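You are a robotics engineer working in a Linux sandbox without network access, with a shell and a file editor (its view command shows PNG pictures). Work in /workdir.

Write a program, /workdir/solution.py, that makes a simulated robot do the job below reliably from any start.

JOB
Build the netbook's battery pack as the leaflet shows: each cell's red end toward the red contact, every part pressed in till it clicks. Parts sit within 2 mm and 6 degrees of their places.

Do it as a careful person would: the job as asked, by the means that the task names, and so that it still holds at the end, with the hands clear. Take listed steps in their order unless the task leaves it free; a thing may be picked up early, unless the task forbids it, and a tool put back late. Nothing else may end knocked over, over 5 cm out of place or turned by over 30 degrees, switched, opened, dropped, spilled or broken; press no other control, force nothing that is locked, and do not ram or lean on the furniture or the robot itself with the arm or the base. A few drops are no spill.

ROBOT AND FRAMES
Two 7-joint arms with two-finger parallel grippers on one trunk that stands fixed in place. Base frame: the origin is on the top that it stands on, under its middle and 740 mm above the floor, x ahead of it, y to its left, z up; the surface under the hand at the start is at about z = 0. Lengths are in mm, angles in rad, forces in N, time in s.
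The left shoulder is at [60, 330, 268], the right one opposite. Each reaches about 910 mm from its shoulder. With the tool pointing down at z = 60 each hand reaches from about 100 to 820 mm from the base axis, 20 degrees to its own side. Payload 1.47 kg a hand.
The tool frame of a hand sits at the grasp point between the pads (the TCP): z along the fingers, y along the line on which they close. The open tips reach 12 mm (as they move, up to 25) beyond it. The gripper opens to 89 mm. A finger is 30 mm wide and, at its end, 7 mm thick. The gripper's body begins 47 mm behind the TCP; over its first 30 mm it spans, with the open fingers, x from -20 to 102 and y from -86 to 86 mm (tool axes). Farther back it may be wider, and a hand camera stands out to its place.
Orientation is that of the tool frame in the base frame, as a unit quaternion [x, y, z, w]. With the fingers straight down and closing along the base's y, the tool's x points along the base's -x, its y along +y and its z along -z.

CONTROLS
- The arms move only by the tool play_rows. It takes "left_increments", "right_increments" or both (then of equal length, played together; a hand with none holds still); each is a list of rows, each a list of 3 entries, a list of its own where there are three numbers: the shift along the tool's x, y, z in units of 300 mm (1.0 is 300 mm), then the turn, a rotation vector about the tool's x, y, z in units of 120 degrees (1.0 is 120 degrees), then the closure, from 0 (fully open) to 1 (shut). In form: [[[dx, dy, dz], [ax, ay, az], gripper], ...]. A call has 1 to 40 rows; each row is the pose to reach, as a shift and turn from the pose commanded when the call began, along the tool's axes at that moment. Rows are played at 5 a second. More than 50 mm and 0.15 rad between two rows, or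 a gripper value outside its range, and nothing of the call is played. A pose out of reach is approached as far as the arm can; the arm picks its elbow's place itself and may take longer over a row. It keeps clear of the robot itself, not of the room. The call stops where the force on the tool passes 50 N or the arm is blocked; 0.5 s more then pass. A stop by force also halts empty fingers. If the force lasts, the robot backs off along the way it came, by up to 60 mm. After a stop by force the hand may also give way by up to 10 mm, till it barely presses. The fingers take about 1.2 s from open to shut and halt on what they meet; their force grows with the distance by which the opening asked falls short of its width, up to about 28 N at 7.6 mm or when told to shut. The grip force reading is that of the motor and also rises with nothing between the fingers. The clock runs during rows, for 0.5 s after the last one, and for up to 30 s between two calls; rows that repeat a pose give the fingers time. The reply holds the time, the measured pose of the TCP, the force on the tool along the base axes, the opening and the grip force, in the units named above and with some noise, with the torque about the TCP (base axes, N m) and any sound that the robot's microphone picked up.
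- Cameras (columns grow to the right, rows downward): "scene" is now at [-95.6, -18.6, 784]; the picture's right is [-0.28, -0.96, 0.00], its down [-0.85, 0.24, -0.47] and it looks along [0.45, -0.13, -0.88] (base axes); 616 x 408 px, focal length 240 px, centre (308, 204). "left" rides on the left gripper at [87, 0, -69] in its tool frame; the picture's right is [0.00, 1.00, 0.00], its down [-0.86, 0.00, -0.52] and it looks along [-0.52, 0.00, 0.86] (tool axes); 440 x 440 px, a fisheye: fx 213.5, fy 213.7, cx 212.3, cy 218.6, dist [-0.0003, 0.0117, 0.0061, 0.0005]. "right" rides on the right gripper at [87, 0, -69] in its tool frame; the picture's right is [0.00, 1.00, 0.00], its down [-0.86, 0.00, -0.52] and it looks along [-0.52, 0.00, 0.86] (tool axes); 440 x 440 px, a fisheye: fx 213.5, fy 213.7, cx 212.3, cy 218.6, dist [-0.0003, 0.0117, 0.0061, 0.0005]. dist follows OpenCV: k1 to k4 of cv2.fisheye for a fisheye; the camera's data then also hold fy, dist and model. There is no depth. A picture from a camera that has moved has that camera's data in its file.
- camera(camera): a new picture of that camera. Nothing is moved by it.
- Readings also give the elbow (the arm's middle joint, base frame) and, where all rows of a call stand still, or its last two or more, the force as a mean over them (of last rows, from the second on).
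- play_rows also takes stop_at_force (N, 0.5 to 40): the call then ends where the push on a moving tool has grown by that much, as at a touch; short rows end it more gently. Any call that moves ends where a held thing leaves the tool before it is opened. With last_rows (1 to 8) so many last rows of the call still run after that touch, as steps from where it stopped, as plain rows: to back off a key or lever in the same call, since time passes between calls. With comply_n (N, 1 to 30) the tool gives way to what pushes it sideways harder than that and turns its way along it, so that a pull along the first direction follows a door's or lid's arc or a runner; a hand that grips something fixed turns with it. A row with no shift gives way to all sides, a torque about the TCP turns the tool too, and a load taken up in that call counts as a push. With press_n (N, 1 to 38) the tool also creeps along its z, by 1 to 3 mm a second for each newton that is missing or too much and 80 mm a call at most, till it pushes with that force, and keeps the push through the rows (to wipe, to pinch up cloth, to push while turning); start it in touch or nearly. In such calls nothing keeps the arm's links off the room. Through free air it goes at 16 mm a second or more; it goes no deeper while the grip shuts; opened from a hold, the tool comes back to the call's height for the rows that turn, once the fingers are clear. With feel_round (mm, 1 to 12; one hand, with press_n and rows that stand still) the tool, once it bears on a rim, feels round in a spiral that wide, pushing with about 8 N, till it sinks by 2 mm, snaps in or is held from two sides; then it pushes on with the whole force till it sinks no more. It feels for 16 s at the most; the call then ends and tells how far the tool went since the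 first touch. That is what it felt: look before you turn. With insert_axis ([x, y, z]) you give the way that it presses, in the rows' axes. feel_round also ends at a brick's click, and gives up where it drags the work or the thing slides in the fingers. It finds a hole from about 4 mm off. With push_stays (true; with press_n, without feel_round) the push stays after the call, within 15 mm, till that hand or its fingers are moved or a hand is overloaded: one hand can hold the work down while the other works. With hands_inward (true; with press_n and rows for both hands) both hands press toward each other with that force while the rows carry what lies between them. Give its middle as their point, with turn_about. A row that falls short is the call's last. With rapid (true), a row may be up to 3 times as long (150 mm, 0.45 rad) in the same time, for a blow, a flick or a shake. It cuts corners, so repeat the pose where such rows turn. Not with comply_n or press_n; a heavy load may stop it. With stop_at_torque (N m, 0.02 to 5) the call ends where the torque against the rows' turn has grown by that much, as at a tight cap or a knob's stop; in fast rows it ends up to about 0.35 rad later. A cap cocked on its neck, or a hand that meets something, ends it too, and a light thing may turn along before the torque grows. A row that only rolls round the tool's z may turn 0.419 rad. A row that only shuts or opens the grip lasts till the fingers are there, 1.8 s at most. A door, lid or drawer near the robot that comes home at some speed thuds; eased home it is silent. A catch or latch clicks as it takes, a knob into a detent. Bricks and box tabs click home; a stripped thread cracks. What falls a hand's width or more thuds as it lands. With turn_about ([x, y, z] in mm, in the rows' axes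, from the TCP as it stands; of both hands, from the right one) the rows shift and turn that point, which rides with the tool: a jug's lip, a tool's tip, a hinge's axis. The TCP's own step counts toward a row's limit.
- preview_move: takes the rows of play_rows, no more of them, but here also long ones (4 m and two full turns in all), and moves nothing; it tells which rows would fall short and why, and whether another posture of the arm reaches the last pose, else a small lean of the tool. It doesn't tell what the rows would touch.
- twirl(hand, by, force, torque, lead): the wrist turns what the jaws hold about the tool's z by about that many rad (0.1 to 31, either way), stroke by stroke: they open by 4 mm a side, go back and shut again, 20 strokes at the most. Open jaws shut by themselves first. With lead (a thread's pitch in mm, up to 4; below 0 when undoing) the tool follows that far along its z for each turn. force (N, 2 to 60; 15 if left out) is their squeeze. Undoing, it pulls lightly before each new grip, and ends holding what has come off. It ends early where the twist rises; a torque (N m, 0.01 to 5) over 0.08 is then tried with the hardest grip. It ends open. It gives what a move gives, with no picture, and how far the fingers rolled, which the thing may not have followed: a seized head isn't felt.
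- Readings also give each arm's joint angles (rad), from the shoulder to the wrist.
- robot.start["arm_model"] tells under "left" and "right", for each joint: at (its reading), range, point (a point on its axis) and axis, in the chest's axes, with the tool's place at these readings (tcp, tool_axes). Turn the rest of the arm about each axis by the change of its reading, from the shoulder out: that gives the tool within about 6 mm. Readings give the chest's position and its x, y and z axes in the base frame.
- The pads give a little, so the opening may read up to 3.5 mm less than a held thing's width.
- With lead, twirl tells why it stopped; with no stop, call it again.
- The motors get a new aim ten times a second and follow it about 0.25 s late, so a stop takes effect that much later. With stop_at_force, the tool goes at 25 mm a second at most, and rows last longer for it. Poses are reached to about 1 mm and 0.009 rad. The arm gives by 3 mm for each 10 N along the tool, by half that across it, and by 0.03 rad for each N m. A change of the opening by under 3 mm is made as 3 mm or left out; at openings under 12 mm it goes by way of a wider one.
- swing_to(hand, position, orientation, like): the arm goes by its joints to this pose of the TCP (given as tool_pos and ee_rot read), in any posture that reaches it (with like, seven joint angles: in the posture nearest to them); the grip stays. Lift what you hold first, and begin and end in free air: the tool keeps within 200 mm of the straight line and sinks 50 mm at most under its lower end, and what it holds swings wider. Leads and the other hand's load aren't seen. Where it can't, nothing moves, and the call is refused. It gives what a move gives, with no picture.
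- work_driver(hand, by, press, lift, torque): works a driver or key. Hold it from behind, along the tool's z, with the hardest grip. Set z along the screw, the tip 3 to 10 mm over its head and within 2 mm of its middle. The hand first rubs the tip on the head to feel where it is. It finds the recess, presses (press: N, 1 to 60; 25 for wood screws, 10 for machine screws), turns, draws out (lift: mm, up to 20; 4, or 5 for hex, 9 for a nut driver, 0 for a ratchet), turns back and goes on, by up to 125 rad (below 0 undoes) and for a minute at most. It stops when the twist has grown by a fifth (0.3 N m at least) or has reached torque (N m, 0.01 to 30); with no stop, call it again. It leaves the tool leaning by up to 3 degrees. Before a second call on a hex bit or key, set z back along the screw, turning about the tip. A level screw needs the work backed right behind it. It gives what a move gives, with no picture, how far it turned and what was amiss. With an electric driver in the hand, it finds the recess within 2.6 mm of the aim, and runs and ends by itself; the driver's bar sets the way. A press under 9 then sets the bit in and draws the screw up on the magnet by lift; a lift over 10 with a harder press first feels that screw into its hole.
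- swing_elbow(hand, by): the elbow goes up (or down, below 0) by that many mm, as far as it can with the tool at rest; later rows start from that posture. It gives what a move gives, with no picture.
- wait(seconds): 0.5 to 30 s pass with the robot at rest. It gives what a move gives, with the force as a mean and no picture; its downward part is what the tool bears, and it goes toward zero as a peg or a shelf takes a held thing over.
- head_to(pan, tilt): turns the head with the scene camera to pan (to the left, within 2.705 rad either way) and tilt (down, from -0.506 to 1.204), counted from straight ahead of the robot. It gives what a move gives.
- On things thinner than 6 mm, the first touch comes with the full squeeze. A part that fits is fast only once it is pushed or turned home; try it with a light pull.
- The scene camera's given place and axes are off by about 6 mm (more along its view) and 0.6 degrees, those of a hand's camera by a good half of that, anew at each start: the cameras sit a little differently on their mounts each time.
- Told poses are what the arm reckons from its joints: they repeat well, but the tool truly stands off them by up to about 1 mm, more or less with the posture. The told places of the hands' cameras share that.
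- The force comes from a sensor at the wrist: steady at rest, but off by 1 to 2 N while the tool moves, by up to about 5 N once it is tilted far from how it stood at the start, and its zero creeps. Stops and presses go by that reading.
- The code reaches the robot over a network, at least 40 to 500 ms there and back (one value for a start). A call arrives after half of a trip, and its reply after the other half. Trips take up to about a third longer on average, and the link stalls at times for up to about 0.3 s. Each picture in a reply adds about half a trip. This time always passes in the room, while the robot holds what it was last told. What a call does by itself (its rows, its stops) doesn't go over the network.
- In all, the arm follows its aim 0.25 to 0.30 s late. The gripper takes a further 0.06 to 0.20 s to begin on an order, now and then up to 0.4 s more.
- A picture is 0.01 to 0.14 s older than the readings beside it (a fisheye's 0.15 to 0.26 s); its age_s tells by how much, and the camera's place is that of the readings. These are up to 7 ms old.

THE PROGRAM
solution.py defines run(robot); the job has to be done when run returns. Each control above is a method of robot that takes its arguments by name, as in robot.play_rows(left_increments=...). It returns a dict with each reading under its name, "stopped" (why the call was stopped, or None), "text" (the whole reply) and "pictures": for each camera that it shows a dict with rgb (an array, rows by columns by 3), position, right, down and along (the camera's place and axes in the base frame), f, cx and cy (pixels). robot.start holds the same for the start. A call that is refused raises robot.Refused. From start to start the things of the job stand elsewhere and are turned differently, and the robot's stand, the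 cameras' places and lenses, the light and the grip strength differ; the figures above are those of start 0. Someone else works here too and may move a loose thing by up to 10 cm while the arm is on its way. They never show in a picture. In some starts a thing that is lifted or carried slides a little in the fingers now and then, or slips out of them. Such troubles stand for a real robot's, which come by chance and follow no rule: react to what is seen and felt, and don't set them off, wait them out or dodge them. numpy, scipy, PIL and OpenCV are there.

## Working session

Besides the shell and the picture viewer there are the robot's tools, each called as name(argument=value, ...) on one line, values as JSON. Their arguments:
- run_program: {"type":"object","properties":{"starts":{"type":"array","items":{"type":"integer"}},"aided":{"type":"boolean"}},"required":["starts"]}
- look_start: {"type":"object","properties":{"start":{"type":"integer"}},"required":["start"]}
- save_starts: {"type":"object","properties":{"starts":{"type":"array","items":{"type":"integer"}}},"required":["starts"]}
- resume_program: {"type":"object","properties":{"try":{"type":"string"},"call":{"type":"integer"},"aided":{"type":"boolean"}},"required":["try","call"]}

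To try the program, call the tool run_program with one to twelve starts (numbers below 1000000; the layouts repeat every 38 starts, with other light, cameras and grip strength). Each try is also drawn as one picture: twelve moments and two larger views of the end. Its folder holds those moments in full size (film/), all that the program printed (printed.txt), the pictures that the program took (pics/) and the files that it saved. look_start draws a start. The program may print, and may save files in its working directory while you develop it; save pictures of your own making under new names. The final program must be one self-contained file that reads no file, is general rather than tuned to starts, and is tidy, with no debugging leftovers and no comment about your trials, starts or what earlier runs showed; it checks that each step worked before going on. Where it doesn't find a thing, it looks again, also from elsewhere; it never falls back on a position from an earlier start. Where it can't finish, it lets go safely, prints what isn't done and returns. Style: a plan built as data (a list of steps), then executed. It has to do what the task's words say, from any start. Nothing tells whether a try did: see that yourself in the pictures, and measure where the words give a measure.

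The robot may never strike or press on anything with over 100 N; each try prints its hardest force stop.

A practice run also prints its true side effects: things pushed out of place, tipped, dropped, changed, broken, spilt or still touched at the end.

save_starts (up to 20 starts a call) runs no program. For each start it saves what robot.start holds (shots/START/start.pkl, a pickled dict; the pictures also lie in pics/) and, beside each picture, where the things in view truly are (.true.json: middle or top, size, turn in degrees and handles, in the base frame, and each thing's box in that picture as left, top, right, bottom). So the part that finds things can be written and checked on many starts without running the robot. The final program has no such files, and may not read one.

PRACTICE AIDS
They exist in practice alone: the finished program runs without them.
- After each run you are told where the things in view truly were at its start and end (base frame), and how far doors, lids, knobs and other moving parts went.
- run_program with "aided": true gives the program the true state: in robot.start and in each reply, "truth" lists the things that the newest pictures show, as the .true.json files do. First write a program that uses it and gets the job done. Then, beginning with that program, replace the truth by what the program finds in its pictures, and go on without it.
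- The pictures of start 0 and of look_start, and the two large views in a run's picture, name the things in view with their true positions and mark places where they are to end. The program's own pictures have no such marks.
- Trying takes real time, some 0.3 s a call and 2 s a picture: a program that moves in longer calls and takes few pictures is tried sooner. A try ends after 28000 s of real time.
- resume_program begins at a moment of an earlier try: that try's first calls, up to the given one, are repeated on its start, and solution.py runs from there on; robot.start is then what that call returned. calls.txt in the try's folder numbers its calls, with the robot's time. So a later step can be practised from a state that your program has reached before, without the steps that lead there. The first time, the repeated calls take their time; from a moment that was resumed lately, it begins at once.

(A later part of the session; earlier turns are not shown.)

```bash
cd /workdir; cat src/60_skills.py
```

```text
# ---------------------------------------------------------------------------- handling parts

UNSEEN = Kind('whatever lies about', (600, 1000, 80), 0, None, {})
HOVER = 28.     # how far above its seat a part is measured
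FIRM = 40.      # the hardest push on a part, in N


class Builder(Rig):
    """What the robot can do with the parts."""

    setbacks = 0        # with the part in question
    failed_grips = ()   # the tool's poses at which the fingers got no hold

    def whim(self, count):
        """Costs that grow with the setbacks and vary by chance, so that what has failed is not simply done again."""
        return self.dice.normal(size=count) * np.clip(self.setbacks - 1, 0, 6) / 2

    def find_bench(self):
        """Looks for the work board with the head's camera; tells whether it is found."""
        picture = self.robot.start['pictures']['scene']
        for pan in (0, 0.5, -0.5, None):
            board = find_board(picture)
            if board is not None:
                self.bench.board, self.bench.shell = board, board @ NEST_MIDDLE
                self.bench.leaflet = board @ pose((165, 0, 0)) @ np.diag([1, 1.4, 1, 1])     # it may stand to either side
                return True
            if pan is not None:
                self.call('head_to', pan=pan, tilt=1.1)
                picture = self.call('camera', camera='scene')['pictures']['scene']
        return False

    def take_stock(self, kinds):
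        """Looks over the whole bench for the loose parts, which are of these kinds, and measures the fixtures."""
        bench, shots = self.bench, []
        seated, last = [thing for thing in bench.things if thing.seated], {kind: bench.loose(kind) for kind in kinds}
        bench.things = [*seated, Thing(UNSEEN, bench.board)]
        for arm in self.arms[::-1]:
            self.park(arm)
        for arm in self.arms:
            shots += self.survey(arm, self.whim(3) * (1, 1, 0)) + ([] if seated else self.circle(arm))
            self.park(arm)
        if not seated:
            board, sure = calibrate(shots, bench.board)
            if sure < 0.35:
                raise Setback('the shell is not to be seen in its nest')
            bench.board, bench.shell, bench.leaflet = board, board @ NEST_MIDDLE, find_leaflet(shots, board)
        bench.things = seated
        for kind in (LID, CELL, CONNECTOR, LINK, RED, BLACK, CIRCUIT):
            if kind in kinds:
                found = find(kind, shots, bench, bench.region(place(bench.board), 520), bench.things, kinds.count(kind),
                             [thing.pose for thing in last[kind]])
                bench.things += [thing for _, thing in found]

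    def locate(self, arm, thing, seats):
        """Looks at a loose part from close by and from two or more sides, following it if it has been moved."""
        bench, kind = self.bench, thing.kind
        self.park(self.other(arm), RAISED if arm.sign * thing.pose[1, 3] < -120 else PARKED)
        for _ in range(3):
            shots, found, spot, slant = [], [], place(thing.pose), self.whim(3)

            def liking(way):
                return (12 * abs(way[:, 2] - 0.87) + 4 * kind.thin * ramp(abs(way @ thing.pose[:3, 1]), 0.5, 0) + way @ slant
                        + sum(8 * ramp(way @ unit(place(s.camera) - spot), 0.6, 1) for s in shots))

            while len(shots) < 4 and not (found and found[0][0] > 0.42):
                shots.append(self.look(arm, corners(thing.box), liking, bench.boxes([thing]),
                                       (190, 230) if kind is LID else (135, 160, 200)))
                if len(shots) > 1:
                    found = find(kind, shots, bench, bench.region(spot, 120), [t for t in bench.things if t is not thing],
                                 starts=[thing.pose], seats=[seat for seat in seats if norm(place(seat) - spot) < 70])
            if not found:
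                break
            at = found[0][1].pose
            thing.pose = at if kind.mark or at[:3, 2] @ thing.pose[:3, 2] > 0 else at @ spin(Y, 180)
            if norm(place(at) - spot) < 20:
                return shots
        bench.things.remove(thing)
        raise Setback(f'the {kind.name} is no longer where it was')

    def find_top(self, arm, thing):
        """Tries to tell a contact's top from its foot, as upside down it does not click; it has to lie flat on the mat."""
        bench, sags = self.bench, []
        if abs(thing.pose[2, 1]) < 0.99 or abs(thing.pose[2, 3] - BOARD_TOP - 2.5) > 2:
            return False
        for lean in (0, 0.2, -0.2):
            shot = self.look(arm, corners(thing.box), lambda way: abs(way @ thing.pose[:3, ::2] - (lean, 0)) @ (8, 30),
                             bench.boxes([thing]), (95, 110, 125, 150))
            guess = thing.kind.guess(thing.pose, (1, 0.1, 1, 0.1, 1, 0.1))
            adjust([guess], [shot], bench.clutter([thing]), (2, 1))
            sags.append(sag(guess.pose, shot))
            if abs(sum(sags)) > 0.16:
                thing.pose = thing.pose @ spin(Y, 180 * (sum(sags) < 0))
                return True
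        return False

    def close_on(self, arm, thing, grip, at):
        """Slides the open fingers round the part, which is `at` that pose, and shuts them."""
        target = at @ grip.tool
        arm.settle(target @ pose(-(thing.kind.depth + 8) * Z))
        arm.slide(target, step=5, stop_at_force=4)
        short = place(inv(arm.pose) @ target)[2]
        if short < 2:
            arm.grip(0)
            if abs(arm.width + 1 - grip.width) < 3:
                arm.load, arm.held = thing, inv(arm.pose) @ at
                arm.held[1, 3] = 0
                return
            arm.grip(grip.width + 2 * grip.gap)
        self.failed_grips += (target,)
        arm.withdraw(35)
        raise Setback('the fingers ' + ('missed' if short < 2 else 'met something beside') + f' the {thing.kind.name}')

    def handier(self, thing):
        """The arms in the order of the ease with which they get at a loose part."""
        ways = ways_to_pick(thing, self.bench)
        targets = thing.pose @ np.reshape([way.tool for way in ways], (-1, 4, 4))
        costs = np.array([2 * way.cost for way in ways])

        def effort(arm):
            obstacles = np.concatenate([self.bench.boxes(), self.other(arm).boxes()[:1]])
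            best = next(self.openings(arm, targets, costs, 40, obstacles), [99])[0]
            return best + norm(place(thing.pose) - arm.shoulder) / 40

        return sorted(self.arms, key=effort)

    def sits(self, thing, step):
        """Whether a loose part is in the step's place, the right way round, and only has to be pressed."""
        ways = inv(self.bench.shell @ step.seat) @ thing.pose @ thing.kind.turns
        return (thing.kind is step.kind and (abs(place(ways[0])) < (4, 3.5, 5)).all()
                and np.einsum('nii->n', ways[:, :3, :3]).max() > 2.93)

    def choose(self, steps):
        """The loose part to deal with next: one that has gone astray, or else the one that is easiest to get at."""
        bench, kind = self.bench, steps[0].kind

        def rank(thing):
            return (not self.sits(thing, steps[0]), any(self.sits(thing, step) for step in steps),
                    not thing.doubtful, clearance(thing.box[None], bench.shell @ TRAY) > 1,
                    min([way.cost for way in ways_to_pick(thing, bench)], default=np.inf))

        if not bench.loose(kind):
            raise Setback(f'no {kind.name} is to be seen')
        return min(bench.loose(kind), key=rank)

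    def pick(self, arm, thing, shots):
        """Picks up a loose part, which these pictures show."""
        bench, kind, cover = self.bench, thing.kind, self.bench.clutter([thing])
        if kind.mark:
            thing.doubtful = kind is CIRCUIT and orient(kind, thing.pose, shots, cover)[1] < SURE
        else:
            thing.doubtful = not self.find_top(arm, thing)
        ways = ways_to_pick(thing, bench)
        if not ways:
            raise Setback(f'there is no room for the fingers at the {kind.name}')
        targets = thing.pose @ [way.tool for way in ways]
        costs = np.array([way.cost for way in ways]) + self.whim(len(ways))
        for failed in self.failed_grips:
            costs += 2.5 * (norm(place(targets - failed), axis=1) < 2) * (targets[:, :3, 2] @ failed[:3, 2] > 0.99)
        arm.grip(ways[costs.argmin()].width + 10)
        grip = ways[self.approach(arm, targets, 2 * costs, 40)]
        if abs(arm.asked - grip.width - 2 * grip.gap) > 1:
            arm.grip(grip.width + 2 * grip.gap)
        last, guess = self.shoot(arm), kind.guess(thing.pose, (0.7,) * 6)
        adjust([guess], [*shots, last], cover, (2, 1, 1), [shot.wobble for shot in shots])
        in_view = last.sees(corners(thing.box), [*cover, bench.board @ pose(-3 * Z) @ BOARD]).mean() > 0.3
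        if in_view and support(guess, [last], cover) < min(0.2, support(guess, shots, cover) - 0.4):
            raise Setback(f'the {kind.name} has been moved')
        rise = guess.pose[2, 3] - bench.ground(place(guess.pose)) - kind.size[1] / 2
        lies_flat = kind.thin and abs(guess.pose[2, 1]) > 0.99 and 0 < rise < 2.5     # and cannot be as high as it seems
        self.close_on(arm, thing, grip, pose(-rise * lies_flat * Z) @ guess.pose)
        bench.things.remove(thing)
        self.clicks = 0
        arm.slide(pose(45 * Z) @ arm.pose, step=8)

    def nudge(self, arm, thing):
        """Pushes a loose part aside with the shut fingers, to where they have more room to grip it."""
        pushes = list(ways_to_push(thing, self.bench))
        if not pushes:
            raise Setback(f'the fingers cannot get at the {thing.kind.name}')
        starts, shifts, costs = (np.array(column) for column in zip(*pushes))
        arm.grip(0)
        best = self.approach(arm, starts, costs + self.whim(len(costs)), 40)
        arm.settle(pose(20 * Z) @ starts[best])
        arm.slide(starts[best], step=5, stop_at_force=4)
        arm.slide(pose(shifts[best]) @ arm.pose, step=4, stop_at_force=6)
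        thing.pose = pose(place(arm.pose - starts[best]) * (0.8, 0.8, 0)) @ thing.pose
        arm.slide(pose(40 * Z - shifts[best] / 4) @ arm.pose, step=8)

    def gauge(self, arm, shots, play, bodies=()):
        """Measures how the part sits in the hand; the fingers fix it to within `play` between them."""
        kind, cover = arm.load.kind, self.bench.clutter()
        closing = abs(arm.held[1, :3]) > 0.7

        def fitted(shift, turn):
            slack = np.r_[np.where(closing, play, shift), np.where(closing, turn, 1)]
            slack[3] *= 0.1 if kind is CELL else 1
            guess = kind.guess(arm.pose @ arm.held, slack)
            adjust([guess], shots, cover, (8, 5, 3))
            adjust([guess, *bodies], shots, cover, (2, 1.5, 1, 1), [shot.wobble for shot in shots])
            return support(guess, shots, cover), offset(guess.prior, guess.pose)

        if_slid = fitted(4, 8)[0]
        sure, change = fitted(0.8, 2)       # unless it has clearly slid, it is very nearly where it was taken
        if if_slid > sure + 0.05 or norm(change[:3]) > 2:
            sure, change = fitted(4, 8)
        if sure > 0.2 + ramp(norm(change[3:]), 0.2, 0.45) / 5:
            arm.held = inv(arm.pose) @ moved(arm.pose @ arm.held, change)
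        part = arm.pose @ arm.held
        turned, sure = orient(kind, part, shots, ())
        if turned is not part and sure > SURE:
            arm.held = inv(arm.pose) @ turned
            raise Setback(f'the {kind.name} has to be turned round')

    def present(self, giver):
        """Holds the part out in such a way that the other hand can take it."""
        taker, bench, ours = self.other(giver), self.bench, inv(giver.held)
        theirs = min(takeovers(giver.load.kind, giver.grasp()), key=lambda grip: grip.cost).tool
        level = frame(-Z, -giver.sign * Y) @ inv(frame((ours + theirs)[:3, 2] + 0.3 * Y * ours[1, 2] + 0.01 * Y,
                                                       (ours - theirs)[:3, 2]))
        places = carry(bench.board, dots((-90, -10, 60), (-190, 0, 190), (80, 130, 190)))
        parts = np.array([pose(at) @ spin(Z, yaw) @ level for at in places for yaw in range(-90, 91, 30)])
        takings = parts[:, None] @ [theirs, theirs @ spin(Z, 180)]
        costs = (place(parts)[:, 2] / 100 + (abs(place(inv(bench.shell) @ parts))[:, :2] < (60, 150)).all(1)
                 + norm(place(parts - giver.pose), axis=1) / 120 + 2 * self.whim(len(parts))
                 + taker.postures(takings.reshape(-1, 4, 4))[1].reshape(len(parts), -1).min(1))
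        obstacles = self.obstacles(giver)
        for _, index, joints in self.reachable(giver, parts @ ours, costs, giver.hand(), obstacles, 20):
            around = np.array([*bench.boxes(), *giver.body(joints, giver.hand()), STRAYS])
            ways = self.openings(taker, takings[index], np.zeros(2), 30, around)
            if (any(self.room(taker, way, PALM, around) > 15 and self.route(taker, way, around) for _, _, way in ways)
                    and self.travel(giver, joints, parts[index] @ ours, obstacles)):
                return
        raise Setback('the hands find no place to meet')

    def inspect(self, arm):
        """Shows the protection board's free face to the other hand's camera, to see at which end its plug is."""
        watcher, thing = self.other(arm), arm.load
        self.park(watcher)
        turns = spin(Z, range(-30, 31, 30))[:, None] @ frame(X, (0, -arm.sign, -0.3)) @ spin(Z, range(0, 360, 90))
        places = carry(self.bench.board, dots((-90, -10), (-100, 0, 100), (130, 170)))
        targets = (pose(places)[:, None] @ turns.reshape(-1, 4, 4)).reshape(-1, 4, 4)
        if not self.go(arm, targets, self.whim(len(targets))):
            raise Setback(f'the {arm.side} hand finds no place to show the {thing.kind.name}')
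        part = arm.pose @ arm.held
        face = part[:3, 1] * np.sign(arm.held[2, 1])
        shot = self.look(watcher, corners(part @ thing.kind.box), lambda way: -12 * way @ face,
                         np.concatenate([self.bench.boxes(), arm.boxes()[:-1]]), (135, 160, 200))
        part, sure = orient(thing.kind, part, [shot], ())
        if sure < SURE:
            raise Setback(f'the plug of the {thing.kind.name} is not to be seen')
        arm.held, thing.doubtful = inv(arm.pose) @ part, False

    def hand_over(self, giver):
        """Lets the other hand take the part by its upper edge."""
        taker, thing = self.other(giver), giver.load
        self.park(taker)
        taker.grip(35)
        self.present(giver)
        ways = takeovers(thing.kind, giver.grasp())
        targets = giver.pose @ giver.held @ [way.tool for way in ways]
        self.approach(taker, targets, np.array([2 * way.cost for way in ways]), 30)
        shots = [self.shoot(giver), self.shoot(taker)]
        shots[1].wobble.slack = (1.2, 1.2, 1.2, 0.2, 0.2, 0.2)      # the arms agree less well in such postures
        self.gauge(giver, shots, 0.3)
        part = giver.pose @ giver.held
        grip = min(takeovers(thing.kind, giver.grasp()),
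                   key=lambda way: way.cost + 9 * norm(offset(taker.pose, part @ way.tool)[3:]))
        taker.grip(grip.width + 2 * grip.gap)
        self.close_on(taker, thing, grip, part)
        giver.release(5)
        giver.withdraw(40)

    def lay_down(self, arm):
        """Puts the part down on a free spot of the work board, and lets go of it."""
        bench, kind, ours = self.bench, arm.load.kind, inv(arm.held)
        self.park(self.other(arm))
        rest = resting_pose(kind, arm.grasp())
        parts = np.array([bench.board @ pose(spot) @ spin(Z, yaw) @ rest for yaw in range(0, 360, 45)
                          for spot in dots(range(-110, 111, 20), range(-340, 341, 20), [BOARD_TOP])])
        room = clearance((parts @ kind.box)[:, None], bench.clutter(), 45)
        room = np.minimum(room, 4 * clearance(parts[:, None] @ ours @ gripper(arm.width + 10), bench.boxes()[2:]))
        reach = norm(place(parts)[:, :2] - arm.shoulder[:2], axis=1)
        costs = np.where(room > 5, (45 - room) / 3 + abs(reach - 380) / 15 + self.whim(len(room)), np.inf)
        part = parts[self.approach(arm, parts @ ours, costs, 45)]
        arm.slide(pose(-2 * Z) @ part @ ours, step=5, stop_at_force=3)
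        thing = arm.release(4)
        thing.pose, thing.doubtful = part, True
        bench.things.append(thing)
        arm.withdraw(45)

    def can_seat(self, arm, step):
        """Whether the part is held from above and by its faces, and the fingers let it go deep enough."""
        seat = self.bench.shell @ step.seat
        targets, lifts = self.placings(arm, seat)
        return targets[0, 2, 2] < -0.94 and abs(targets[0, :3, 1] @ seat[:3, 1]) > 0.9 and lifts.min() <= step.drop

    def can_pass(self, arm):
        with suppress(Setback):
            return arm.load.kind.thin and takeovers(arm.load.kind, arm.grasp())

    def back_off(self):
        """Lifts the hands that are down among the parts."""
        for arm in self.arms:
            if arm.pose[2, 3] < 75:
                arm.slide(pose(30 * Z) @ arm.pose, step=8, stop_at_force=8)

    def placings(self, arm, seat):
        """The tool's poses that put the held part into its seat, and how far above each the fingers are stopped."""
        targets = seat @ arm.load.kind.turns @ inv(arm.held)
        targets = targets[targets[:, 2, 2] < targets[:, 2, 2].min() + 0.01]
        lifts = np.arange(0, HOVER, 0.5)
        fingers = pose(np.outer(lifts, Z))[:, None, None] @ targets[:, None] @ gripper(arm.load.kind.size[1] + 3)[:4]
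        return targets, lifts[(clearance(fingers, self.bench.clutter(), 1) > 0.2).argmax(0)]

    def insert(self, arm, step):
        """Lowers the part into its place in the shell, while the other hand's camera watches, and lets go of it."""
        bench, watcher, kind = self.bench, self.other(arm), step.kind
        self.park(watcher)
        seat = bench.shell @ step.seat
        targets, lifts = self.placings(arm, seat)
        self.approach(arm, targets, lifts, HOVER)
        lower = arm.boxes()[5:]
        points = corners(arm.pose @ arm.held @ kind.box)
        side = seat[:3, 1] * (1, 1, 0)
        view = self.look(watcher, points, lambda way: 12 * abs(way[:, 2] - 0.62) + 12 * (0.8 - (
            way @ side if kind is CIRCUIT else abs(way @ side))), np.concatenate([bench.boxes(), arm.boxes()[:-1]]),
                         (200, 240) if kind is LID else (135, 160, 200), pose(-HOVER * Z) @ lower)
        for _ in range(3):
            shell = Guess(bench.shell, (0.3, 0.3, 0.01, 0.01, 0.01, 0.1), {'grey': tops([*TRAY, *inv(NEST_MIDDLE) @ NEST])})
            self.gauge(arm, [self.shoot(arm), view], 0.7, [shell])
            seat = shell.pose @ step.seat
            targets, lifts = self.placings(arm, seat)
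            best = (inv(arm.pose) @ targets)[:, 0, 0].argmax()
            target, lift = targets[best], lifts[best]
            deep = target[2, 3] + max(lift, 1) + 2
            arm.settle(pose((HOVER - 6) * Z) @ target)
            arm.settle(pose(step.entry * Z) @ target)
            arm.slide(pose((lift - 0.5) * Z) @ target, step=3, stop_at_force=7)
            if arm.pose[2, 3] > deep:
                arm.slide(arm.pose, press_n=5, feel_round=3.5)
            if arm.pose[2, 3] < deep:
                thing = arm.release(3)
                thing.pose = seat
                bench.things.append(thing)
                return thing
            arm.slide(pose((HOVER + place(target - arm.pose)[2]) * Z) @ arm.pose, step=8)
            view = self.shoot(watcher)
        raise Setback(f'the {kind.name} does not go into its place')

    def push(self, arm, target):
        """Pushes down on the target, harder and harder till there is a click; gives how far beyond it the tool got."""
        arm.settle(pose(7 * Z) @ target)
        free, strain = arm.force, np.zeros(3)
        arm.slide(pose(-1.5 * Z) @ target, step=3, stop_at_force=3)
        for _ in range(30):
            left, load = place(target - arm.pose), arm.force - free
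            if self.clicks or left[2] > 3 or load[2] > (FIRM if left[2] > -3.5 else FIRM / 3):
                break
            further = np.r_[left[:2] + load[:2] / 6, -1.5]
            strain += further
            arm.slide(pose(place(arm.pose - target) + further) @ target)
        arm.slide(pose(35 * Z - strain) @ arm.pose, step=12)
        return left[2]

    def press(self, arm, thing, step, again=False):
        """Presses a part home with the shut finger tips. One that is pressed `again` may have clicked before."""
        kind, seat = thing.kind, thing.pose
        spot = carry(seat, np.array([*step.push, kind.size[2] / 2]))
        targets = frame(np.outer((1, -1), seat[:3, 0]), -Z, spot + tip(0) * Z)
        if again:
            self.approach(arm, targets, np.zeros(2), 30)
        target = targets[(inv(arm.pose) @ targets)[:, 0, 0].argmax()]
        arm.slide(pose((place(target - arm.pose)[2] + 12) * Z) @ arm.pose, step=5)
        if self.clicks:
            arm.withdraw(25)
        else:
            arm.grip(0)
            home = -1.5 < self.push(arm, target) < 3
            if not (self.clicks or home and again and kind.mark):
                if home and not kind.mark:
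                    thing.pose = seat @ spin(Y, 180)      # a contact that is home without a click is upside down
                raise Setback(f'the {kind.name} did not click')
        thing.seated, self.clicks, self.setbacks = True, 0, 0
```

```bash
cd /workdir; cat src/40_arm.py src/50_rig.py src/70_plan.py
```

```text
# -------------------------------------------------------------------------------------- arms

OPEN = 89.
PAD = 30.
LINKS = np.array([box(-56, 56, -62, 100, -113, 50), box(-48, 48, -50, 115, -48, 200),  # from the shoulder,
                  box(-45, 97, -72, 45, 190, 338), box(-65, 97, -102, 42, 248, 470),    # the arm stretched up
                  box(-65, 15, -88, 42, 460, 678), box(-140, 15, -50, 50, 585, 735)])


def tip(width):
    """How far the finger tips reach beyond the TCP at this opening."""
    return np.sqrt(55 ** 2 - (width / 2 - 9) ** 2) - 29.6


def gripper(width):
    """The gripper as boxes in the tool frame; the first four are the fingers."""
    y, z = width / 2, tip(width)
    side = [(7, 0, 6), (12.5, 6, 48), (32, 38, 62), (54, 54, 92)]
    fingers = [box(-PAD / 2, PAD / 2, s * y, s * (y + out), z - a, z - b) for out, a, b in side for s in (1, -1)]
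    return np.array(fingers + [box(-38, 38, -52, 52, -150, -45), box(-58, -33, -20, 20, -123, -85),
                               box(30, 110, -22, 22, -105, -60)])


PALM = gripper(OPEN)[8:]
PARKED = np.array([0, -0.6, 0, 2.0, 0, 1.8, 0])     # joint angles at which an arm is out of the way,
RAISED = np.array([0, -0.6, 0, 1.0, 0, 1.6, 0])     # and at which it leaves room on its own side too


class Arm:
    """One arm: its kinematics, its readings and its elementary moves."""

    def __init__(self, side, start, call):
        self.side, self.call, model = side, call, start['arm_model'][side]
        chest = frame(start['chest axes'][0], start['chest axes'][2], start['chest position'])
        self.limits, self.reference = np.array(model['range']) + (0.15, -0.15), np.array(model['at'])
        self.limits[0], self.limits[5, 0] = (-1.9, 1.9), 0.3    # clear of the pole, and with the wrist bent one way
        self.pivots, self.axes = carry(chest, np.array(model['point'])), unit(model['axis'] @ chest[:3, :3].T)
        self.twists = np.zeros((7, 4, 4))
        self.twists[:, :3, :3] = np.cross(np.eye(3), self.axes[:, None])
        self.twists[:, :3, 3] = np.cross(self.pivots, self.axes)
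        self.tool = chest @ frame(model['tool_axes'][0], model['tool_axes'][2], model['tcp'])
        self.shoulder = self.pivots[1]
        self.sign = np.sign(self.shoulder[1])
        self.sense = np.sign(self.axes[0, 2])     # the left arm is the mirror image of the right one
        self.links = inv(self.chain(np.zeros(7))[:6]) @ pose(self.shoulder) @ np.diag([1, self.sense, 1, 1]) @ LINKS
        self.load = self.held = None    # the thing in the fingers, and its pose in the tool's frame
        self.read(start)
        self.mount = Guess(inv(self.pose) @ told_place(start['pictures'][side]), (2.5, 2.5, 6, 0.35, 0.35, 0.35))
        self.asked, self.trail = self.width, []     # the opening last asked for, the postures swung from

    def read(self, reply):
        self.pose = pose(reply[self.side + '_tool_pos'], Rotation.from_quat(reply[self.side + '_ee_rot']).as_rotvec())
        self.joints, self.force, self.torque, self.width = (
            np.array(reply[f'{self.side}_{name}']) for name in ('joint angles', 'ft_force', 'wrist_torque', 'width'))

    def chain(self, joints):
        """How each link has moved from where it is in the arm's model."""
        angle = (joints - self.reference)[..., None, None]
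        out = np.eye(4) + np.sin(angle) * self.twists + (1 - np.cos(angle)) * (self.twists @ self.twists)
        for i in range(1, 7):
            out[..., i, :, :] = out[..., i - 1, :, :] @ out[..., i, :, :]
        return out

    def tcp(self, joints):
        return self.chain(joints)[..., 6, :, :] @ self.tool

    def body(self, joints, hand):
        """The boxes of the links, followed by the boxes `hand`, which are given in the tool frame."""
        chain = self.chain(joints)
        return np.concatenate([chain[..., :6, :, :] @ self.links, chain[..., 6:, :, :] @ self.tool @ hand], -3)

    def solve(self, targets, seeds):
        """Joint angles that reach the targets, with the third joint as in the seeds; NaN where there are none."""
        joints = np.array(np.broadcast_to(seeds, np.broadcast_shapes(targets.shape[:-2] + (7,), seeds.shape)))
        free = [0, 1, 3, 4, 5]
        for _ in range(14):
            chain = self.chain(joints)
            tcp, links = chain[..., 6, :, :] @ self.tool, chain[..., free, :, :]
            axes, pivots = ((links[..., :3, :3] @ v[free, :, None])[..., 0] for v in (self.axes, self.pivots))
            levers = place(tcp)[..., None, :] - pivots - place(links)
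            rates = np.concatenate([np.cross(axes, levers) / 300, np.cross(axes, tcp[..., None, :3, 2])], -1)
            miss = np.concatenate([place(targets - tcp) / 300, (targets - tcp)[..., :3, 2]], -1)
            step = np.linalg.solve(rates @ rates.swapaxes(-1, -2) + 1e-3 * np.eye(5), rates @ miss[..., None])[..., 0]
            joints[..., free] += step / np.maximum(1, abs(step).max(-1, keepdims=True) / 0.5)
        left = inv(self.tcp(joints)) @ targets
        joints[..., 6] += np.arctan2(left[..., 1, 0], left[..., 0, 0]) * np.sign(self.axes[6] @ self.tool[:3, 2])
        joints = (joints + np.pi) % (2 * np.pi) - np.pi
        joints[(norm(miss, axis=-1) > 0.005) | ~self.allows(joints)] = np.nan
        return joints

    def allows(self, joints):
        return ((joints > self.limits[:, 0]) & (joints < self.limits[:, 1])).all(-1)

    def postures(self, targets):
        """For each target a few postures, and how awkward each of them is to take up."""
        wrist = place(targets) - 240 * targets[:, :3, 2] - self.shoulder
        seeds = np.array([[-third, 0.2, third, 1.7, fifth, 1.3, 0]
                          for third in (0, 0.6, -0.6, 1.2, -1.2) for fifth in (0, 1.4, -1.4)])
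        seeds = seeds + np.outer(self.sense * np.arctan2(wrist[:, 1], wrist[:, 0]), np.eye(7)[0])[:, None]
        joints = self.solve(targets[:, None], seeds)
        cost = (joints[..., 2] ** 2 + 0.15 * joints[..., 4] ** 2 + 2 * ramp(joints[..., 5], 0.6, 0.3)
                + 3 * ramp(abs(joints[..., 6]), 2.4, 3) + 3 * ramp(joints[..., 3], 2.65, 3)
                + 0.3 * abs(joints - self.joints).max(-1))
        return joints, np.nan_to_num(cost, nan=np.inf)

    def hand(self):
        """The gripper and what it holds, as boxes in the tool frame."""
        own = gripper(self.width)
        return np.concatenate([own, [self.held @ self.load.kind.box]]) if self.load else own

    def boxes(self):
        return self.body(self.joints, self.hand())

    def stages(self, start, end):
        """Postures up to the `end`, so near each other that the robot takes no way of its own between them."""
        share = np.linspace(0, 1, 9)[:, None]
        path = self.tcp(start + share * (end - start))
        line, up = place(path), path[:, 2, :3]
        bulge, sway = (norm(v - v[0] - share * (v[-1] - v[0]), axis=1).max() for v in (line, up))
        if bulge < 160 and line[:, 2].min() > line[[0, -1], 2].min() - 35 and (sway < 0.22 or not self.load):
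            return [end]
        return self.stages(start, (start + end) / 2) + self.stages((start + end) / 2, end)

    def swing(self, joints, target):
        self.trail.append(self.joints)
        reply = self.call('swing_to', hand=self.side, position=place(target).tolist(), like=joints.tolist(),
                          orientation=Rotation.from_matrix(target[:3, :3]).as_quat().tolist())
        if reply['stopped']:
            raise Setback(f'the {self.side} arm was stopped: {reply["stopped"]}')

    def slide(self, target, step=25., **manner):
        """Moves in a straight line; `manner` holds further arguments for play_rows."""
        by = offset(self.pose, target)
        count = int(np.clip(np.ceil(max(norm(by[:3]) / step, norm(by[3:]) / 0.1)), 1, 40))
        steps = [inv(self.pose) @ moved(self.pose, by * (k + 1) / count) for k in range(count)]
        rows = [[(place(s) / 300).tolist(), (turn_of(s) / radians(120)).tolist(),
                 float(np.clip(1 - self.asked / OPEN, 0, 1))] for s in steps]
        self.call('play_rows', **{self.side + '_increments': rows}, **manner)

    def settle(self, target):
        """Moves to a pose nearby, and corrects what is left of the way; small moves overshoot, so by halves."""
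        self.slide(target, stop_at_force=6)
        for _ in range(2):
            left = offset(self.pose, target)
            if norm(left[:2]) > 0.5 or norm(left[3:]) > 0.015:
                self.slide(moved(self.pose, left / 2), stop_at_force=6)

    def grip(self, width):
        self.asked = width
        self.slide(self.pose)

    def grasp(self):
        return Grip(inv(self.held), self.load.kind.size[abs(self.held[1, :3]).argmax()], 0)

    def release(self, gap):
        """Opens the fingers by `gap` on each side; gives the thing that they held."""
        thing, width, self.load = self.load, self.grasp().width, None
        self.grip(width + 2 * gap)
        return thing

    def withdraw(self, distance):
        self.slide(self.pose @ pose(-distance * Z), step=12)
# ------------------------------------------------------------------------ moving and looking

class Rig:
    """Both arms and their cameras, moved so that they keep clear of the bench and of each other."""

    def __init__(self, robot):
        self.robot, self.bench, self.dice = robot, Bench(), np.random.default_rng(0)
        self.clicks = 0     # heard since the part in question was picked up
        self.barred = []    # the swings that the robot has refused, or made in its own way
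        self.arms = [Arm(side, robot.start, self.call) for side in ('left', 'right')]

    def call(self, control, **arguments):
        try:
            reply = getattr(self.robot, control)(**arguments)
        except self.robot.Refused as refusal:
            raise Refusal(f'{control} was refused: {refusal}') from None
        self.clicks += sum('snap' in line for line in reply['text'].splitlines() if 'heard' in line)
        if 'left_tool_pos' in reply:
            for arm in self.arms:
                arm.read(reply)
        for arm in self.arms:
            if arm.load and (arm.width < 2 or f'{arm.side} hand): the held thing left' in (reply['stopped'] or '')):
                lost, part, arm.load = arm.load, arm.pose @ arm.held, None
                lost.doubtful = True
                lost.pose = frame(part[:3, 0], Z, (*part[:2, 3], self.bench.ground(place(part)) + lost.kind.size[2] / 2))
                self.bench.things.append(lost)
                raise Setback(f'the {lost.kind.name} slipped out of the {arm.side} hand')
        return reply

    def other(self, arm):
        return self.arms[arm is self.arms[0]]

    def room(self, arm, joints, hand, obstacles):
        """How much room the arm has in these postures."""
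        body = arm.body(joints, hand)
        return np.minimum(clearance(body[..., 1:, :, :], obstacles), clearance(body[..., 5:, :, :], body[..., :2, :, :]))

    def reachable(self, arm, targets, costs, hand, obstacles, margin):
        """Yields (cost, index, joints) for targets at which the arm has room, the cheap ones first."""
        order = np.argsort(costs, kind='stable')
        order = order[np.isfinite(costs[order])]
        for start in range(0, len(order), 200):
            some = order[start:start + 200]
            some = some[clearance(targets[some, None] @ hand, obstacles, margin) >= margin]
            if len(some):
                joints, awkward = arm.postures(targets[some])
                total = awkward + costs[some, None]
                for _ in range(40):
                    i, j = np.unravel_index(total.argmin(), total.shape)
                    if np.isinf(total[i, j]):
                        break
                    if self.room(arm, joints[i, j], hand, obstacles) >= margin:
                        yield total[i, j], some[i], joints[i, j]
                        total[i] = np.inf
                    total[i, abs(joints[i] - joints[i, j]).max(-1) < 0.05] = np.inf

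    def passable(self, arm, start, end, obstacles, margin):
        """Whether one swing leads from a posture to another; it may leave and enter tight places."""
        if any(abs(np.r_[start, end] - swing).max() < 0.25 for swing in self.barred):
            return False
        span = abs(end - start).max()
        share = np.linspace(0, 1, 3 + int(span / 0.03))
        room = self.room(arm, start + np.outer(share, end - start), arm.hand(), obstacles)
        needed = np.minimum(room[0] + 20 * span * share, room[-1] + 20 * span * (1 - share)) - 1.5
        return (room >= np.minimum(needed, margin)).all()

    def route(self, arm, goal, obstacles, detours=0):
        """Postures that lead to the goal with the fewest swings, or None; so many random `detours` are tried as well."""
        ends = np.array([arm.joints, goal])
        stops = [s for lift in ((0, 0, 25), (0, 0, 70), (-40, 0, 150), (0, 0, 280))
                 for s in arm.solve(pose(lift) @ arm.tcp(ends), ends)]
        stops += [*arm.solve(arm.tcp(ends) @ pose(-110 * Z), ends), *np.c_[ends[::-1, 0], ends[:, 1:]], PARKED]
        stops += [start + lift for start in (arm.joints, ends.mean(0), goal)
                  for lift in ((0, -0.3, 0, -0.1, 0, 0, 0), (0, -0.6, 0, -0.5, 0, 0, 0))] + arm.trail[:-7:-1]
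        stops += [*arm.joints + self.dice.normal(size=(detours, 7)) * np.linspace(0.1, 0.6, detours)[:, None]]
        margin = 4 if detours else 12
        stops = [s for s in stops if arm.allows(s) and self.room(arm, s, arm.hand(), obstacles) > margin - 3]
        stops.sort(key=lambda s: arm.tcp(s)[2, 3] if arm.load else 0)     # a load is carried low, in case it slips
        routes = [[arm.joints]]
        for route in routes:
            if self.passable(arm, route[-1], goal, obstacles, margin):
                return route[1:] + [goal]
            ways = [self.passable(arm, route[-1], stop, obstacles, margin) for stop in stops]
            routes += [route + [stop] for stop, way in zip(stops, ways) if way]
            stops = [stop for stop, way in zip(stops, ways) if not way]
        return None

    def travel(self, arm, joints, target, obstacles, detours=0):
        """Swings to a posture, if there is a way that the robot accepts."""
        for _ in range(5):
            route = self.route(arm, joints, obstacles, detours)
            if not route:
                break
            for stop in route:
                swing = np.r_[arm.joints, stop]
                with suppress(Refusal):
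                    for stage in arm.stages(arm.joints, stop):
                        arm.swing(stage, target if stage is joints else arm.tcp(stage))
                        if stage is joints:
                            return True
                        if abs(arm.joints - stage).max() > 0.3:
                            break
                    else:
                        continue
                self.barred.append(swing)
                break
        return False

    def obstacles(self, arm):
        return np.array([*self.bench.boxes(), *self.other(arm).boxes(), STRAYS])

    def go(self, arm, targets, costs, reserved=()):
        """Takes the arm to the best of the targets to which there is a way."""
        obstacles = np.array([*self.obstacles(arm), *reserved])
        options = itertools.islice(self.reachable(arm, targets, costs, arm.hand(), obstacles, 15), 15)
        return any(self.travel(arm, joints, targets[index], obstacles) for _, index, joints in options)

    def openings(self, arm, targets, costs, back, obstacles):
        """Yields (cost, index, joints) for postures `back` mm before targets that the arm can then slide to."""
        for cost, index, joints in self.reachable(arm, targets, costs, PALM, obstacles, 4):
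            joints = arm.solve(targets[index] @ pose(-back * Z), joints)
            if not np.isnan(joints).any() and self.room(arm, joints, PALM, obstacles) > 4:
                yield cost, index, joints

    def approach(self, arm, targets, costs, back):
        """Takes the arm to `back` mm before the best of the targets; gives that target's index."""
        obstacles = self.obstacles(arm)
        for _, index, joints in itertools.islice(self.openings(arm, targets, costs, back, obstacles[:-1]), 60):
            if (self.room(arm, joints, arm.hand(), obstacles[:-1]) > 2
                    and self.travel(arm, joints, targets[index] @ pose(-back * Z), obstacles)):
                return index
        raise Setback(f'the {arm.side} hand cannot get there')

    def park(self, arm, posture=PARKED):
        """Takes the arm out of the way, after the other one if that hems it in."""
        def parked(one):
            return (min(abs(one.joints - posture).max(), abs(one.joints - RAISED).max()) < 0.2
                    or any(self.travel(one, posture, one.tcp(posture), self.obstacles(one), detours) for detours in (0, 60)))

        if not (parked(arm) or parked(self.other(arm)) and parked(arm)):
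            raise Setback(f'the {arm.side} arm cannot make way')

    def shoot(self, arm):
        self.call('wait', seconds=0.5)
        picture = self.call('camera', camera=arm.side)['pictures'][arm.side]
        cover = np.concatenate([arm.pose @ gripper(arm.width)[:-1], self.other(arm).body(
            self.other(arm).joints, gripper(self.other(arm).width))])
        return Shot(picture, arm.pose, arm.mount, cover)

    def look(self, arm, points, liking, cover, distances, reserved=()):
        """Takes a picture of the points from where `liking` (a cost for each direction to the camera) is best."""
        leans = [(0, 0)] + list(itertools.product((28, 55), range(0, 360, 45)))
        turns = np.array([spin(Z, way) @ spin(Y, lean) @ spin(Z, yaw - way) @ frame(X, -Z)
                          for lean, way in leans for yaw in range(0, 360, 30)])
        rays = unit(np.array([(x, y, 1) for x in (-0.45, 0, 0.45) for y in (0, -0.3, -0.65)]))
        turn, ray, distance = (np.array(v) for v in zip(*itertools.product(turns, rays, distances)))
        back = -((turn @ arm.mount.pose)[:, :3, :3] @ ray[..., None])[..., 0]
        eyes = points.mean(0) + back * distance[:, None]
        targets = pose(eyes - place(turn @ arm.mount.pose)) @ turn
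        turning = np.arccos(np.clip((np.einsum('nij,ij->n', turn[:, :3, :3], arm.pose[:3, :3]) - 1) / 2, -1, 1))
        costs = liking(back) + 2 * (1 + turn[:, 2, 2]) + 3 * (1 - ray[:, 2]) + distance / 60 + 0.3 * turning
        sight = unit((points - eyes[:, None]) @ (turn @ arm.mount.pose)[:, :3, :3])
        costs += 12 * (crosses(points, eyes[:, None], cover) | (sight[..., 2] < 0.55) | (sight[..., 1] > 0.15)).mean(-1)
        if not self.go(arm, targets, costs, reserved):
            raise Setback(f'the {arm.side} hand finds no place to look from')
        return self.shoot(arm)

    def survey(self, arm, slant):
        """Pictures of the arm's half of the bench, from above or, by `slant`, somewhat from one side."""
        shots = []
        for x, y in ((70, 340), (-150, 340), (-150, 110), (70, 110)):
            patch = dots((x - 100, x, x + 100), arm.sign * y + np.array([-120, 0, 120]), [BOARD_TOP]) + 15 * slant
            with suppress(Setback):
                shots.append(self.look(arm, carry(self.bench.board, patch), lambda way: way @ (3 * slant - 20 * Z),
                                       self.bench.furniture(), (240, 290)))
        return shots

    def circle(self, arm):
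        """Pictures of the shell, with the hand turned about its own axis from one to the next."""
        if not self.go(arm, self.bench.shell @ frame(X, -Z, (0, 0, 130))[None], np.zeros(1)):
            raise Setback(f'the {arm.side} hand does not reach the shell')
        shots, start, joints = [], arm.pose, arm.joints
        for wrist in (-2.1, 0, 2.1):
            turned = np.r_[joints[:6], wrist]
            if self.travel(arm, turned, start @ inv(arm.tcp(joints)) @ arm.tcp(turned), self.obstacles(arm)):
                shots.append(self.shoot(arm))
        return shots
# ---------------------------------------------------------------------------------- the plan

@dataclass(eq=False)
class Step:
    """One part to be fitted."""
    name: str
    kind: Kind
    seat: np.ndarray        # its pose in the shell's frame
    entry: float = 12.      # how far above the seat it still touches nothing
    drop: float = 7.        # how far above the seat it may be let go
    push: tuple = (0, 0)    # where on its top it is pressed


PLAN = [
    Step('protection board', CIRCUIT, frame(-Y, Z, (-22.35, 25.1, 23.5))),
    Step('blade connector', CONNECTOR, frame(-Y, Z, (-22.35, -72.1, 23.5))),
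    Step('black contact', BLACK, frame(X, Z, (5.55, 107.3, 23.5)), entry=22, drop=8, push=(0, -5.5)),
    Step('red contact', RED, frame(X, Z, (5.55, -107.3, 23.5)), entry=22, drop=8, push=(0, 5.5)),
    *(Step(f'{side} link', LINK, frame(X, Z, (5.5, y, 23.5))) for side, y in (('left', 35.6), ('right', -35.6))),
    *(Step(f'{side} {row} cell', CELL, frame(-Y, Z, (x, y, 23)), entry=22, drop=16)
      for row, x in (('back', 16.3), ('front', -5)) for side, y in (('left', 71.3), ('middle', -0.2), ('right', -71.7))),
    Step('lid', LID, frame(-Y, Z, (0, 0, 30)), entry=15),
]


def fetch(builder, steps, failures):
    """Gets hold of a part for the first of the steps; tells whether it lay in its place and is now pressed in instead."""
    step, bench = steps[0], builder.bench
    seats, loose = [bench.shell @ s.seat for s in steps if s.kind is step.kind], bench.loose(step.kind)
    if not loose or failures and len(loose) < len(seats) or failures % 4 == 3:
        builder.take_stock([s.kind for s in steps])
    thing = builder.choose(steps)
    arm = builder.handier(thing)[failures // 2 % 2]
    shots = builder.locate(arm, thing, seats)
    if builder.sits(thing, step):
        thing.pose = bench.shell @ step.seat
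        builder.press(arm, thing, step, again=True)
    elif any(builder.sits(thing, later) for later in steps):
        raise Setback(f'the {step.kind.name} has fallen into the place of a later one')
    elif failures % 5 == 4 or not ways_to_pick(thing, bench):
        builder.nudge(arm, thing)
    else:
        builder.pick(arm, thing, shots)
    return thing.seated


def advance(builder, steps, failures):
    """Does what comes next for the first of the steps; tells whether its part is then pressed in."""
    step, arm = steps[0], next((arm for arm in builder.arms if arm.load), None)
    if not arm:
        return fetch(builder, steps, failures)
    if failures < 3 and not arm.load.doubtful and builder.can_seat(arm, step):
        builder.press(arm, builder.insert(arm, step), step)
        return True
    if failures < 3 and not arm.load.doubtful and builder.can_pass(arm):
        builder.hand_over(arm)
    elif failures < 3 and step.kind is CIRCUIT and abs(arm.held[2, 1]) > 0.5 and builder.can_pass(arm):
        builder.inspect(arm)
    else:
        builder.lay_down(arm)
    return False


def carry_out(builder, steps):
    """Does the first of the steps, trying again after setbacks; tells whether it is done."""
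    failures = 0    # in a row
    for _ in range(30):
        try:
            if advance(builder, steps, failures):
                return True
            failures = 0
        except Setback as setback:
            print(f'{steps[0].name}: {setback}')
            failures, builder.setbacks = failures + 1, builder.setbacks + 1
            with suppress(Setback):
                builder.back_off()
                for arm in builder.arms if failures > 1 else ():
                    builder.park(arm)
    return False


def run(robot):
    builder, steps = Builder(robot), list(PLAN)
    if not builder.find_bench():
        print('nothing is done: the work board is not to be seen')
        return
    while steps and carry_out(builder, steps):
        print(f'{steps.pop(0).name}: pressed in')
    for arm in builder.arms:
        with suppress(Setback):
            if arm.load:
                builder.lay_down(arm)
        with suppress(Setback):
            builder.park(arm)
    if steps:
        print('not done:', ', '.join(step.name for step in steps))
```

```bash
cd /workdir; cat devrun.py; ls runs | tail -5; cat show.sh sb.sh; ./sb.sh 043/start_192 'has been moved' 6 3 2>/dev/null | cut -c1-220 | head -40; ls runs/ | grep 043
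```

```text
"dev harness: logs to log.txt, saves overlays and state for resuming"
import sys,os,time,traceback,pickle,glob; sys.path.insert(0,'/workdir')
import pack
from pack import *
from vd import overlay
NAMES={LID:'battery lid',CELL:'lithium cell',CONNECTOR:'blade connector',LINK:'link contact',RED:'red contact',BLACK:'black contact',CIRCUIT:'protection board'}
KINDS={k.name:k for k in NAMES}
class Enough(Exception): pass
N_PLAN=len(PLAN)
class G: n=0; t=0; truth={}; b=None; ov=0; f=None; step=''; chaos=None; drops=0; most=0
def L(*a):
    if G.f is None: G.f=open('log.txt','a')
    print(f'#{G.n} {G.t:.0f}s',*a,file=G.f,flush=True)
def r(v,d=1): return np.round(np.asarray(v,float),d).tolist()
class Rec:
    def __init__(s,robot): s._r=robot; s.start=robot.start; s.Refused=robot.Refused
    def __getattr__(s,n):
        f=getattr(s._r,n)
        def g(**k):
            try: rep=f(**k)
            except s.Refused as e: L('REFUSED',n,e,r(k.get('position',0)),r(k.get('like',0),2)); raise
            G.n+=1; G.t=rep.get('time_s',G.t)
            if n=='camera' and rep.get('truth'): G.truth=rep['truth']
            ex=[l for l in rep['text'].split('\n') if 'heard' in l]
            if n=='play_rows':
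                h='left' if 'left_increments' in k else 'right'; rows=k[h+'_increments']
                L(f"   rows {h[0]} n{len(rows)} d{r(np.array(rows[-1][0])*300)} a{r(np.array(rows[-1][1])*120)} feel {k.get('stop_at_force') or k.get('feel_round') and 'ROUND'} -> {r(rep[h+'_tool_pos'])} F{r(rep[h+'_ft_force'])} w{rep[h+'_width']}",(rep['stopped'] or '')[:60],*ex)
            elif n=='swing_to':
                h=k['hand']; L(f"   swing {h[0]} {r(k['position'],0)} q{r(k['like'])} dq{abs(np.array(rep[h+'_joint angles'])-k['like']).max():.2f} w{rep[h+'_width']}",rep['stopped'] or '',*ex)
            elif ex or rep['stopped']: L('  ',n,rep['stopped'],*ex)
            if n=='swing_to' and G.chaos and G.b and not rep['stopped']:
                arm=G.b.arms[k['hand']=='right']
                if arm.load and G.drops<G.most and G.rng.random()<G.chaos.get(arm.load.kind.name,G.chaos['*']) and rep[arm.side+'_tool_pos'][2]<200:
                    G.drops+=1; d=G.rng.normal(size=3)*(6,10,0); arm.read(rep); d=(d@arm.pose[:3,:3]/300).tolist(); L('CHAOS drop',arm.load.kind.name)
                    play=s.__getattr__('play_rows'); key=arm.side+'_increments'
                    play(**{key:[[d,[0,0,0],1.]]}); play(**{key:[[[0,0,0],[0,0,0],max(0,1-(arm.width+14)/89)]]*3}); rep=play(**{key:[[[0,0,0],[0,0,0],1.]]})
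            return rep
        return g
def true_of(kind,at):
    T=G.truth; T=T['things'] if isinstance(T,dict) and 'things' in T else T
    c=[t for t in T if t['name']==NAMES[kind]]
    if not c: return ''
    t=min(c,key=lambda t:norm(np.array(t['centre'])-place(at)))
    return f"err{r(place(at)-t['centre'])} true yaw{t['yaw']} tilt{t['tilt']}"
def desc(T): return f"{r(place(T))} x{r(T[:3,0],2)} z{r(T[:3,2],2)}"
_adjust=pack.adjust
def adjust(bodies,shots,cover,reaches=(5,3,1.5,1,1),lenses=()):
    _adjust(bodies,shots,cover,reaches,lenses)
    who=sys._getframe(1).f_code.co_name
    if who not in('fit','calibrate','find_leaflet') and reaches[-1]<=1:
        b=bodies[0]; kind=[k for k in NAMES if k.shape is b.shape]
        L(f"  {who} sup",[r(support(b,[s],cover),2) for s in shots],'moved',r(offset(np.eye(4),inv(b.prior)@b.pose)*[1,1,1,57,57,57]),true_of(kind[0],b.pose) if kind else '',
          *[f"body{r(offset(x.prior,x.pose)*[1,1,1,57,57,57])}" for x in bodies[1:]],*[f"lens{r(offset(np.eye(4),x.pose)*[1,1,1,57,57,57])}" for x in lenses])
        show(who,shots,bodies,cover)
def show(who,shots,bodies,cover):
    b=bodies[0]; size=max(norm(p,axis=1).max() for ps in b.shape.values() for p in ps); ims=[]
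    for s in shots:
        d=norm(place(s.camera-b.pose)); ims.append(overlay(s,bodies,cover,centre=place(b.pose),r=float(min(215*(size+25)/d,220)),size=400))
    cv2.imwrite(f'ov{G.n:04d}_{who}.jpg',np.hstack(ims)[...,::-1])
pack.adjust=adjust
_orient=pack.orient
def orient(kind,at,shots,cover):
    o=_orient(kind,at,shots,cover)
    if kind.mark and sys._getframe(1).f_code.co_name!='fit': L('  orient','kept' if o[0] is at else 'FLIPPED',r(o[1],2))
    return o
pack.orient=orient
_find=pack.find
def find(kind,shots,bench,region,known,count=1,starts=(),seats=()):
    pickle.dump(dict(kind=kind.name,shots=[s.n for s in shots],board=bench.board,shell=bench.shell,leaflet=bench.leaflet,things=[(t.kind.name,t.pose,t.seated,t in known) for t in bench.things],
        mounts={s.n:(s.mount.pose,s.wobble.pose) for s in shots},region=region,count=count,starts=starts,seats=seats,truth=G.truth),open(f'find{G.n}_{kind.name[:3]}.pkl','wb'))
    t0=time.process_time(); f=_find(kind,shots,bench,region,known,count,starts,seats)
    for sc,t in (f if len(shots)<5 or G.n<70 or count<2 else f[-1:]): L(f'  find {kind.name} {sc:.2f}',desc(t.pose),true_of(kind,t.pose),f'{time.process_time()-t0:.0f}s')
    if len(shots)<4 and f: show('find',shots,[Guess(f[0][1].pose,(),kind.shape,kind.blind)],bench.clutter([t for t in bench.things if t not in known]))
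    if not f: L('  find',kind.name,'none')
    return f
pack.find=find
_sag=pack.sag
def sag(at,shot):
    v=_sag(at,shot); L(f'  sag {v:.2f} bottom dir {np.degrees(np.arctan2(*(-np.sign(v)*at[1::-1,2]))):.0f} eye',r(carry(inv(at),place(shot.camera)),0)); return v
pack.sag=sag
_shoot=Rig.shoot
def shoot(self,arm):
    s=_shoot(self,arm); s.n=G.n
    pickle.dump(dict(n=G.n,side=arm.side,told=s.told,cover=s.cover,mount=s.mount.pose,held=[(a.load.kind.name,a.pose@a.held) for a in self.arms if a.load]),open('shots.pkl','ab')); return s
Rig.shoot=shoot
def wrap(name):
    f=getattr(Builder,name)
    def g(self,*a,**k):
        extra=''
        if name=='close_on': extra=f'w{a[2].width} gap{a[2].gap} cost{a[2].cost:.1f} tool {desc(a[2].tool)}'
        L(name,*[x.side for x in a if isinstance(x,Arm)],extra); t0=time.process_time()
        try: return f(self,*a,**k)
        except Setback as e: L('SETBACK',name,e); raise
    setattr(Builder,name,g)
for n,f in list(vars(Builder).items()):
    if callable(f) and n not in('placings','gauge','handier','can_seat','can_pass','sits','choose','whim','ways') and not n.startswith('_'): wrap(n)
_carry=pack.advance
def advance(builder,steps,failures):
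    if len(steps)<=G.left: raise Enough
    G.b=builder; L('=====',steps[0].name,f'cpu {time.process_time():.0f}')
    st=dict(n=G.n,step=N_PLAN-len(steps),board=builder.bench.board,shell=builder.bench.shell,leaflet=builder.bench.leaflet,things=[(t.kind.name,t.pose,t.seated,t.doubtful) for t in builder.bench.things],setbacks=builder.setbacks,
            mounts=[(a.mount.pose,a.mount.prior) for a in builder.arms],start=G.start,arms=[(a.pose,a.joints,a.width) for a in builder.arms],hold=[(a.load and a.load.kind.name,a.held,a.load and a.load.doubtful,a.asked) for a in builder.arms])
    pickle.dump(st,open(f'state{G.n}.pkl','wb'))
    return _carry(builder,steps,failures)
pack.advance=advance
def main(robot,resume=None,upto=None,chaos=None,most=6):
    G.chaos,G.most,G.rng=chaos,most,np.random.default_rng(0 if resume else int(robot.start['pictures']['scene']['rgb'].sum()))
    rec=Rec(robot); G.start=robot.start
    G.left=len(PLAN)-(upto or 99)
    if resume:
        st=pickle.load(open(resume,'rb')); G.n=st['n']; G.start=rec.start=st['start']; now=robot.start; del PLAN[:st['step']]
        def find_bench(self):
            B=self.bench; B.board,B.shell,B.leaflet=st['board'],st['shell'],st['leaflet']; B.things=[Thing(KINDS[n],*p) for n,*p in st['things']]; self.setbacks=st.get('setbacks',0)
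            for a,(m,p),(l,h,g,k) in zip(self.arms,st['mounts'],st['hold']):
                a.mount.pose,a.mount.prior=m,p; a.read(now); a.load=l and Thing(KINDS[l],np.eye(4),False,bool(g)); a.held,a.asked=h,k
            return True
        Builder.find_bench=find_bench
    G.start={k:v for k,v in G.start.items()}
    try: pack.run(rec)
    except Enough: pass
    except Exception: traceback.print_exc(); L(traceback.format_exc())
    L('end',f'cpu {time.process_time():.0f}')
043_start193
043_start194
043_start195
043_start196
043_start197
#!/bin/bash
# show.sh run from to [grep -v pattern]
awk -v a=$2 -v b=$3 '{n=substr($1,2)+0; if(n>=a&&n<=b) print}' /workdir/runs/$1/log.txt | grep -vE "${4:-^$}" | cut -c1-${W:-170}
#!/bin/bash
# sb.sh run regex before after : context of the first matching setback
n=$(grep -E "SETBACK.*$2" runs/$1/log.txt | sed -n "${N:-1}p" | cut -d' ' -f1 | tr -d '#'); ./show.sh $1 $((n-$3)) $((n+$4)) "${5:-^$}" | sed -E 's/ lens\[.*//; s/; the commanded.*//'
043_start190
043_start191
043_start192
043_start193
043_start194
043_start195
043_start196
043_start197
```

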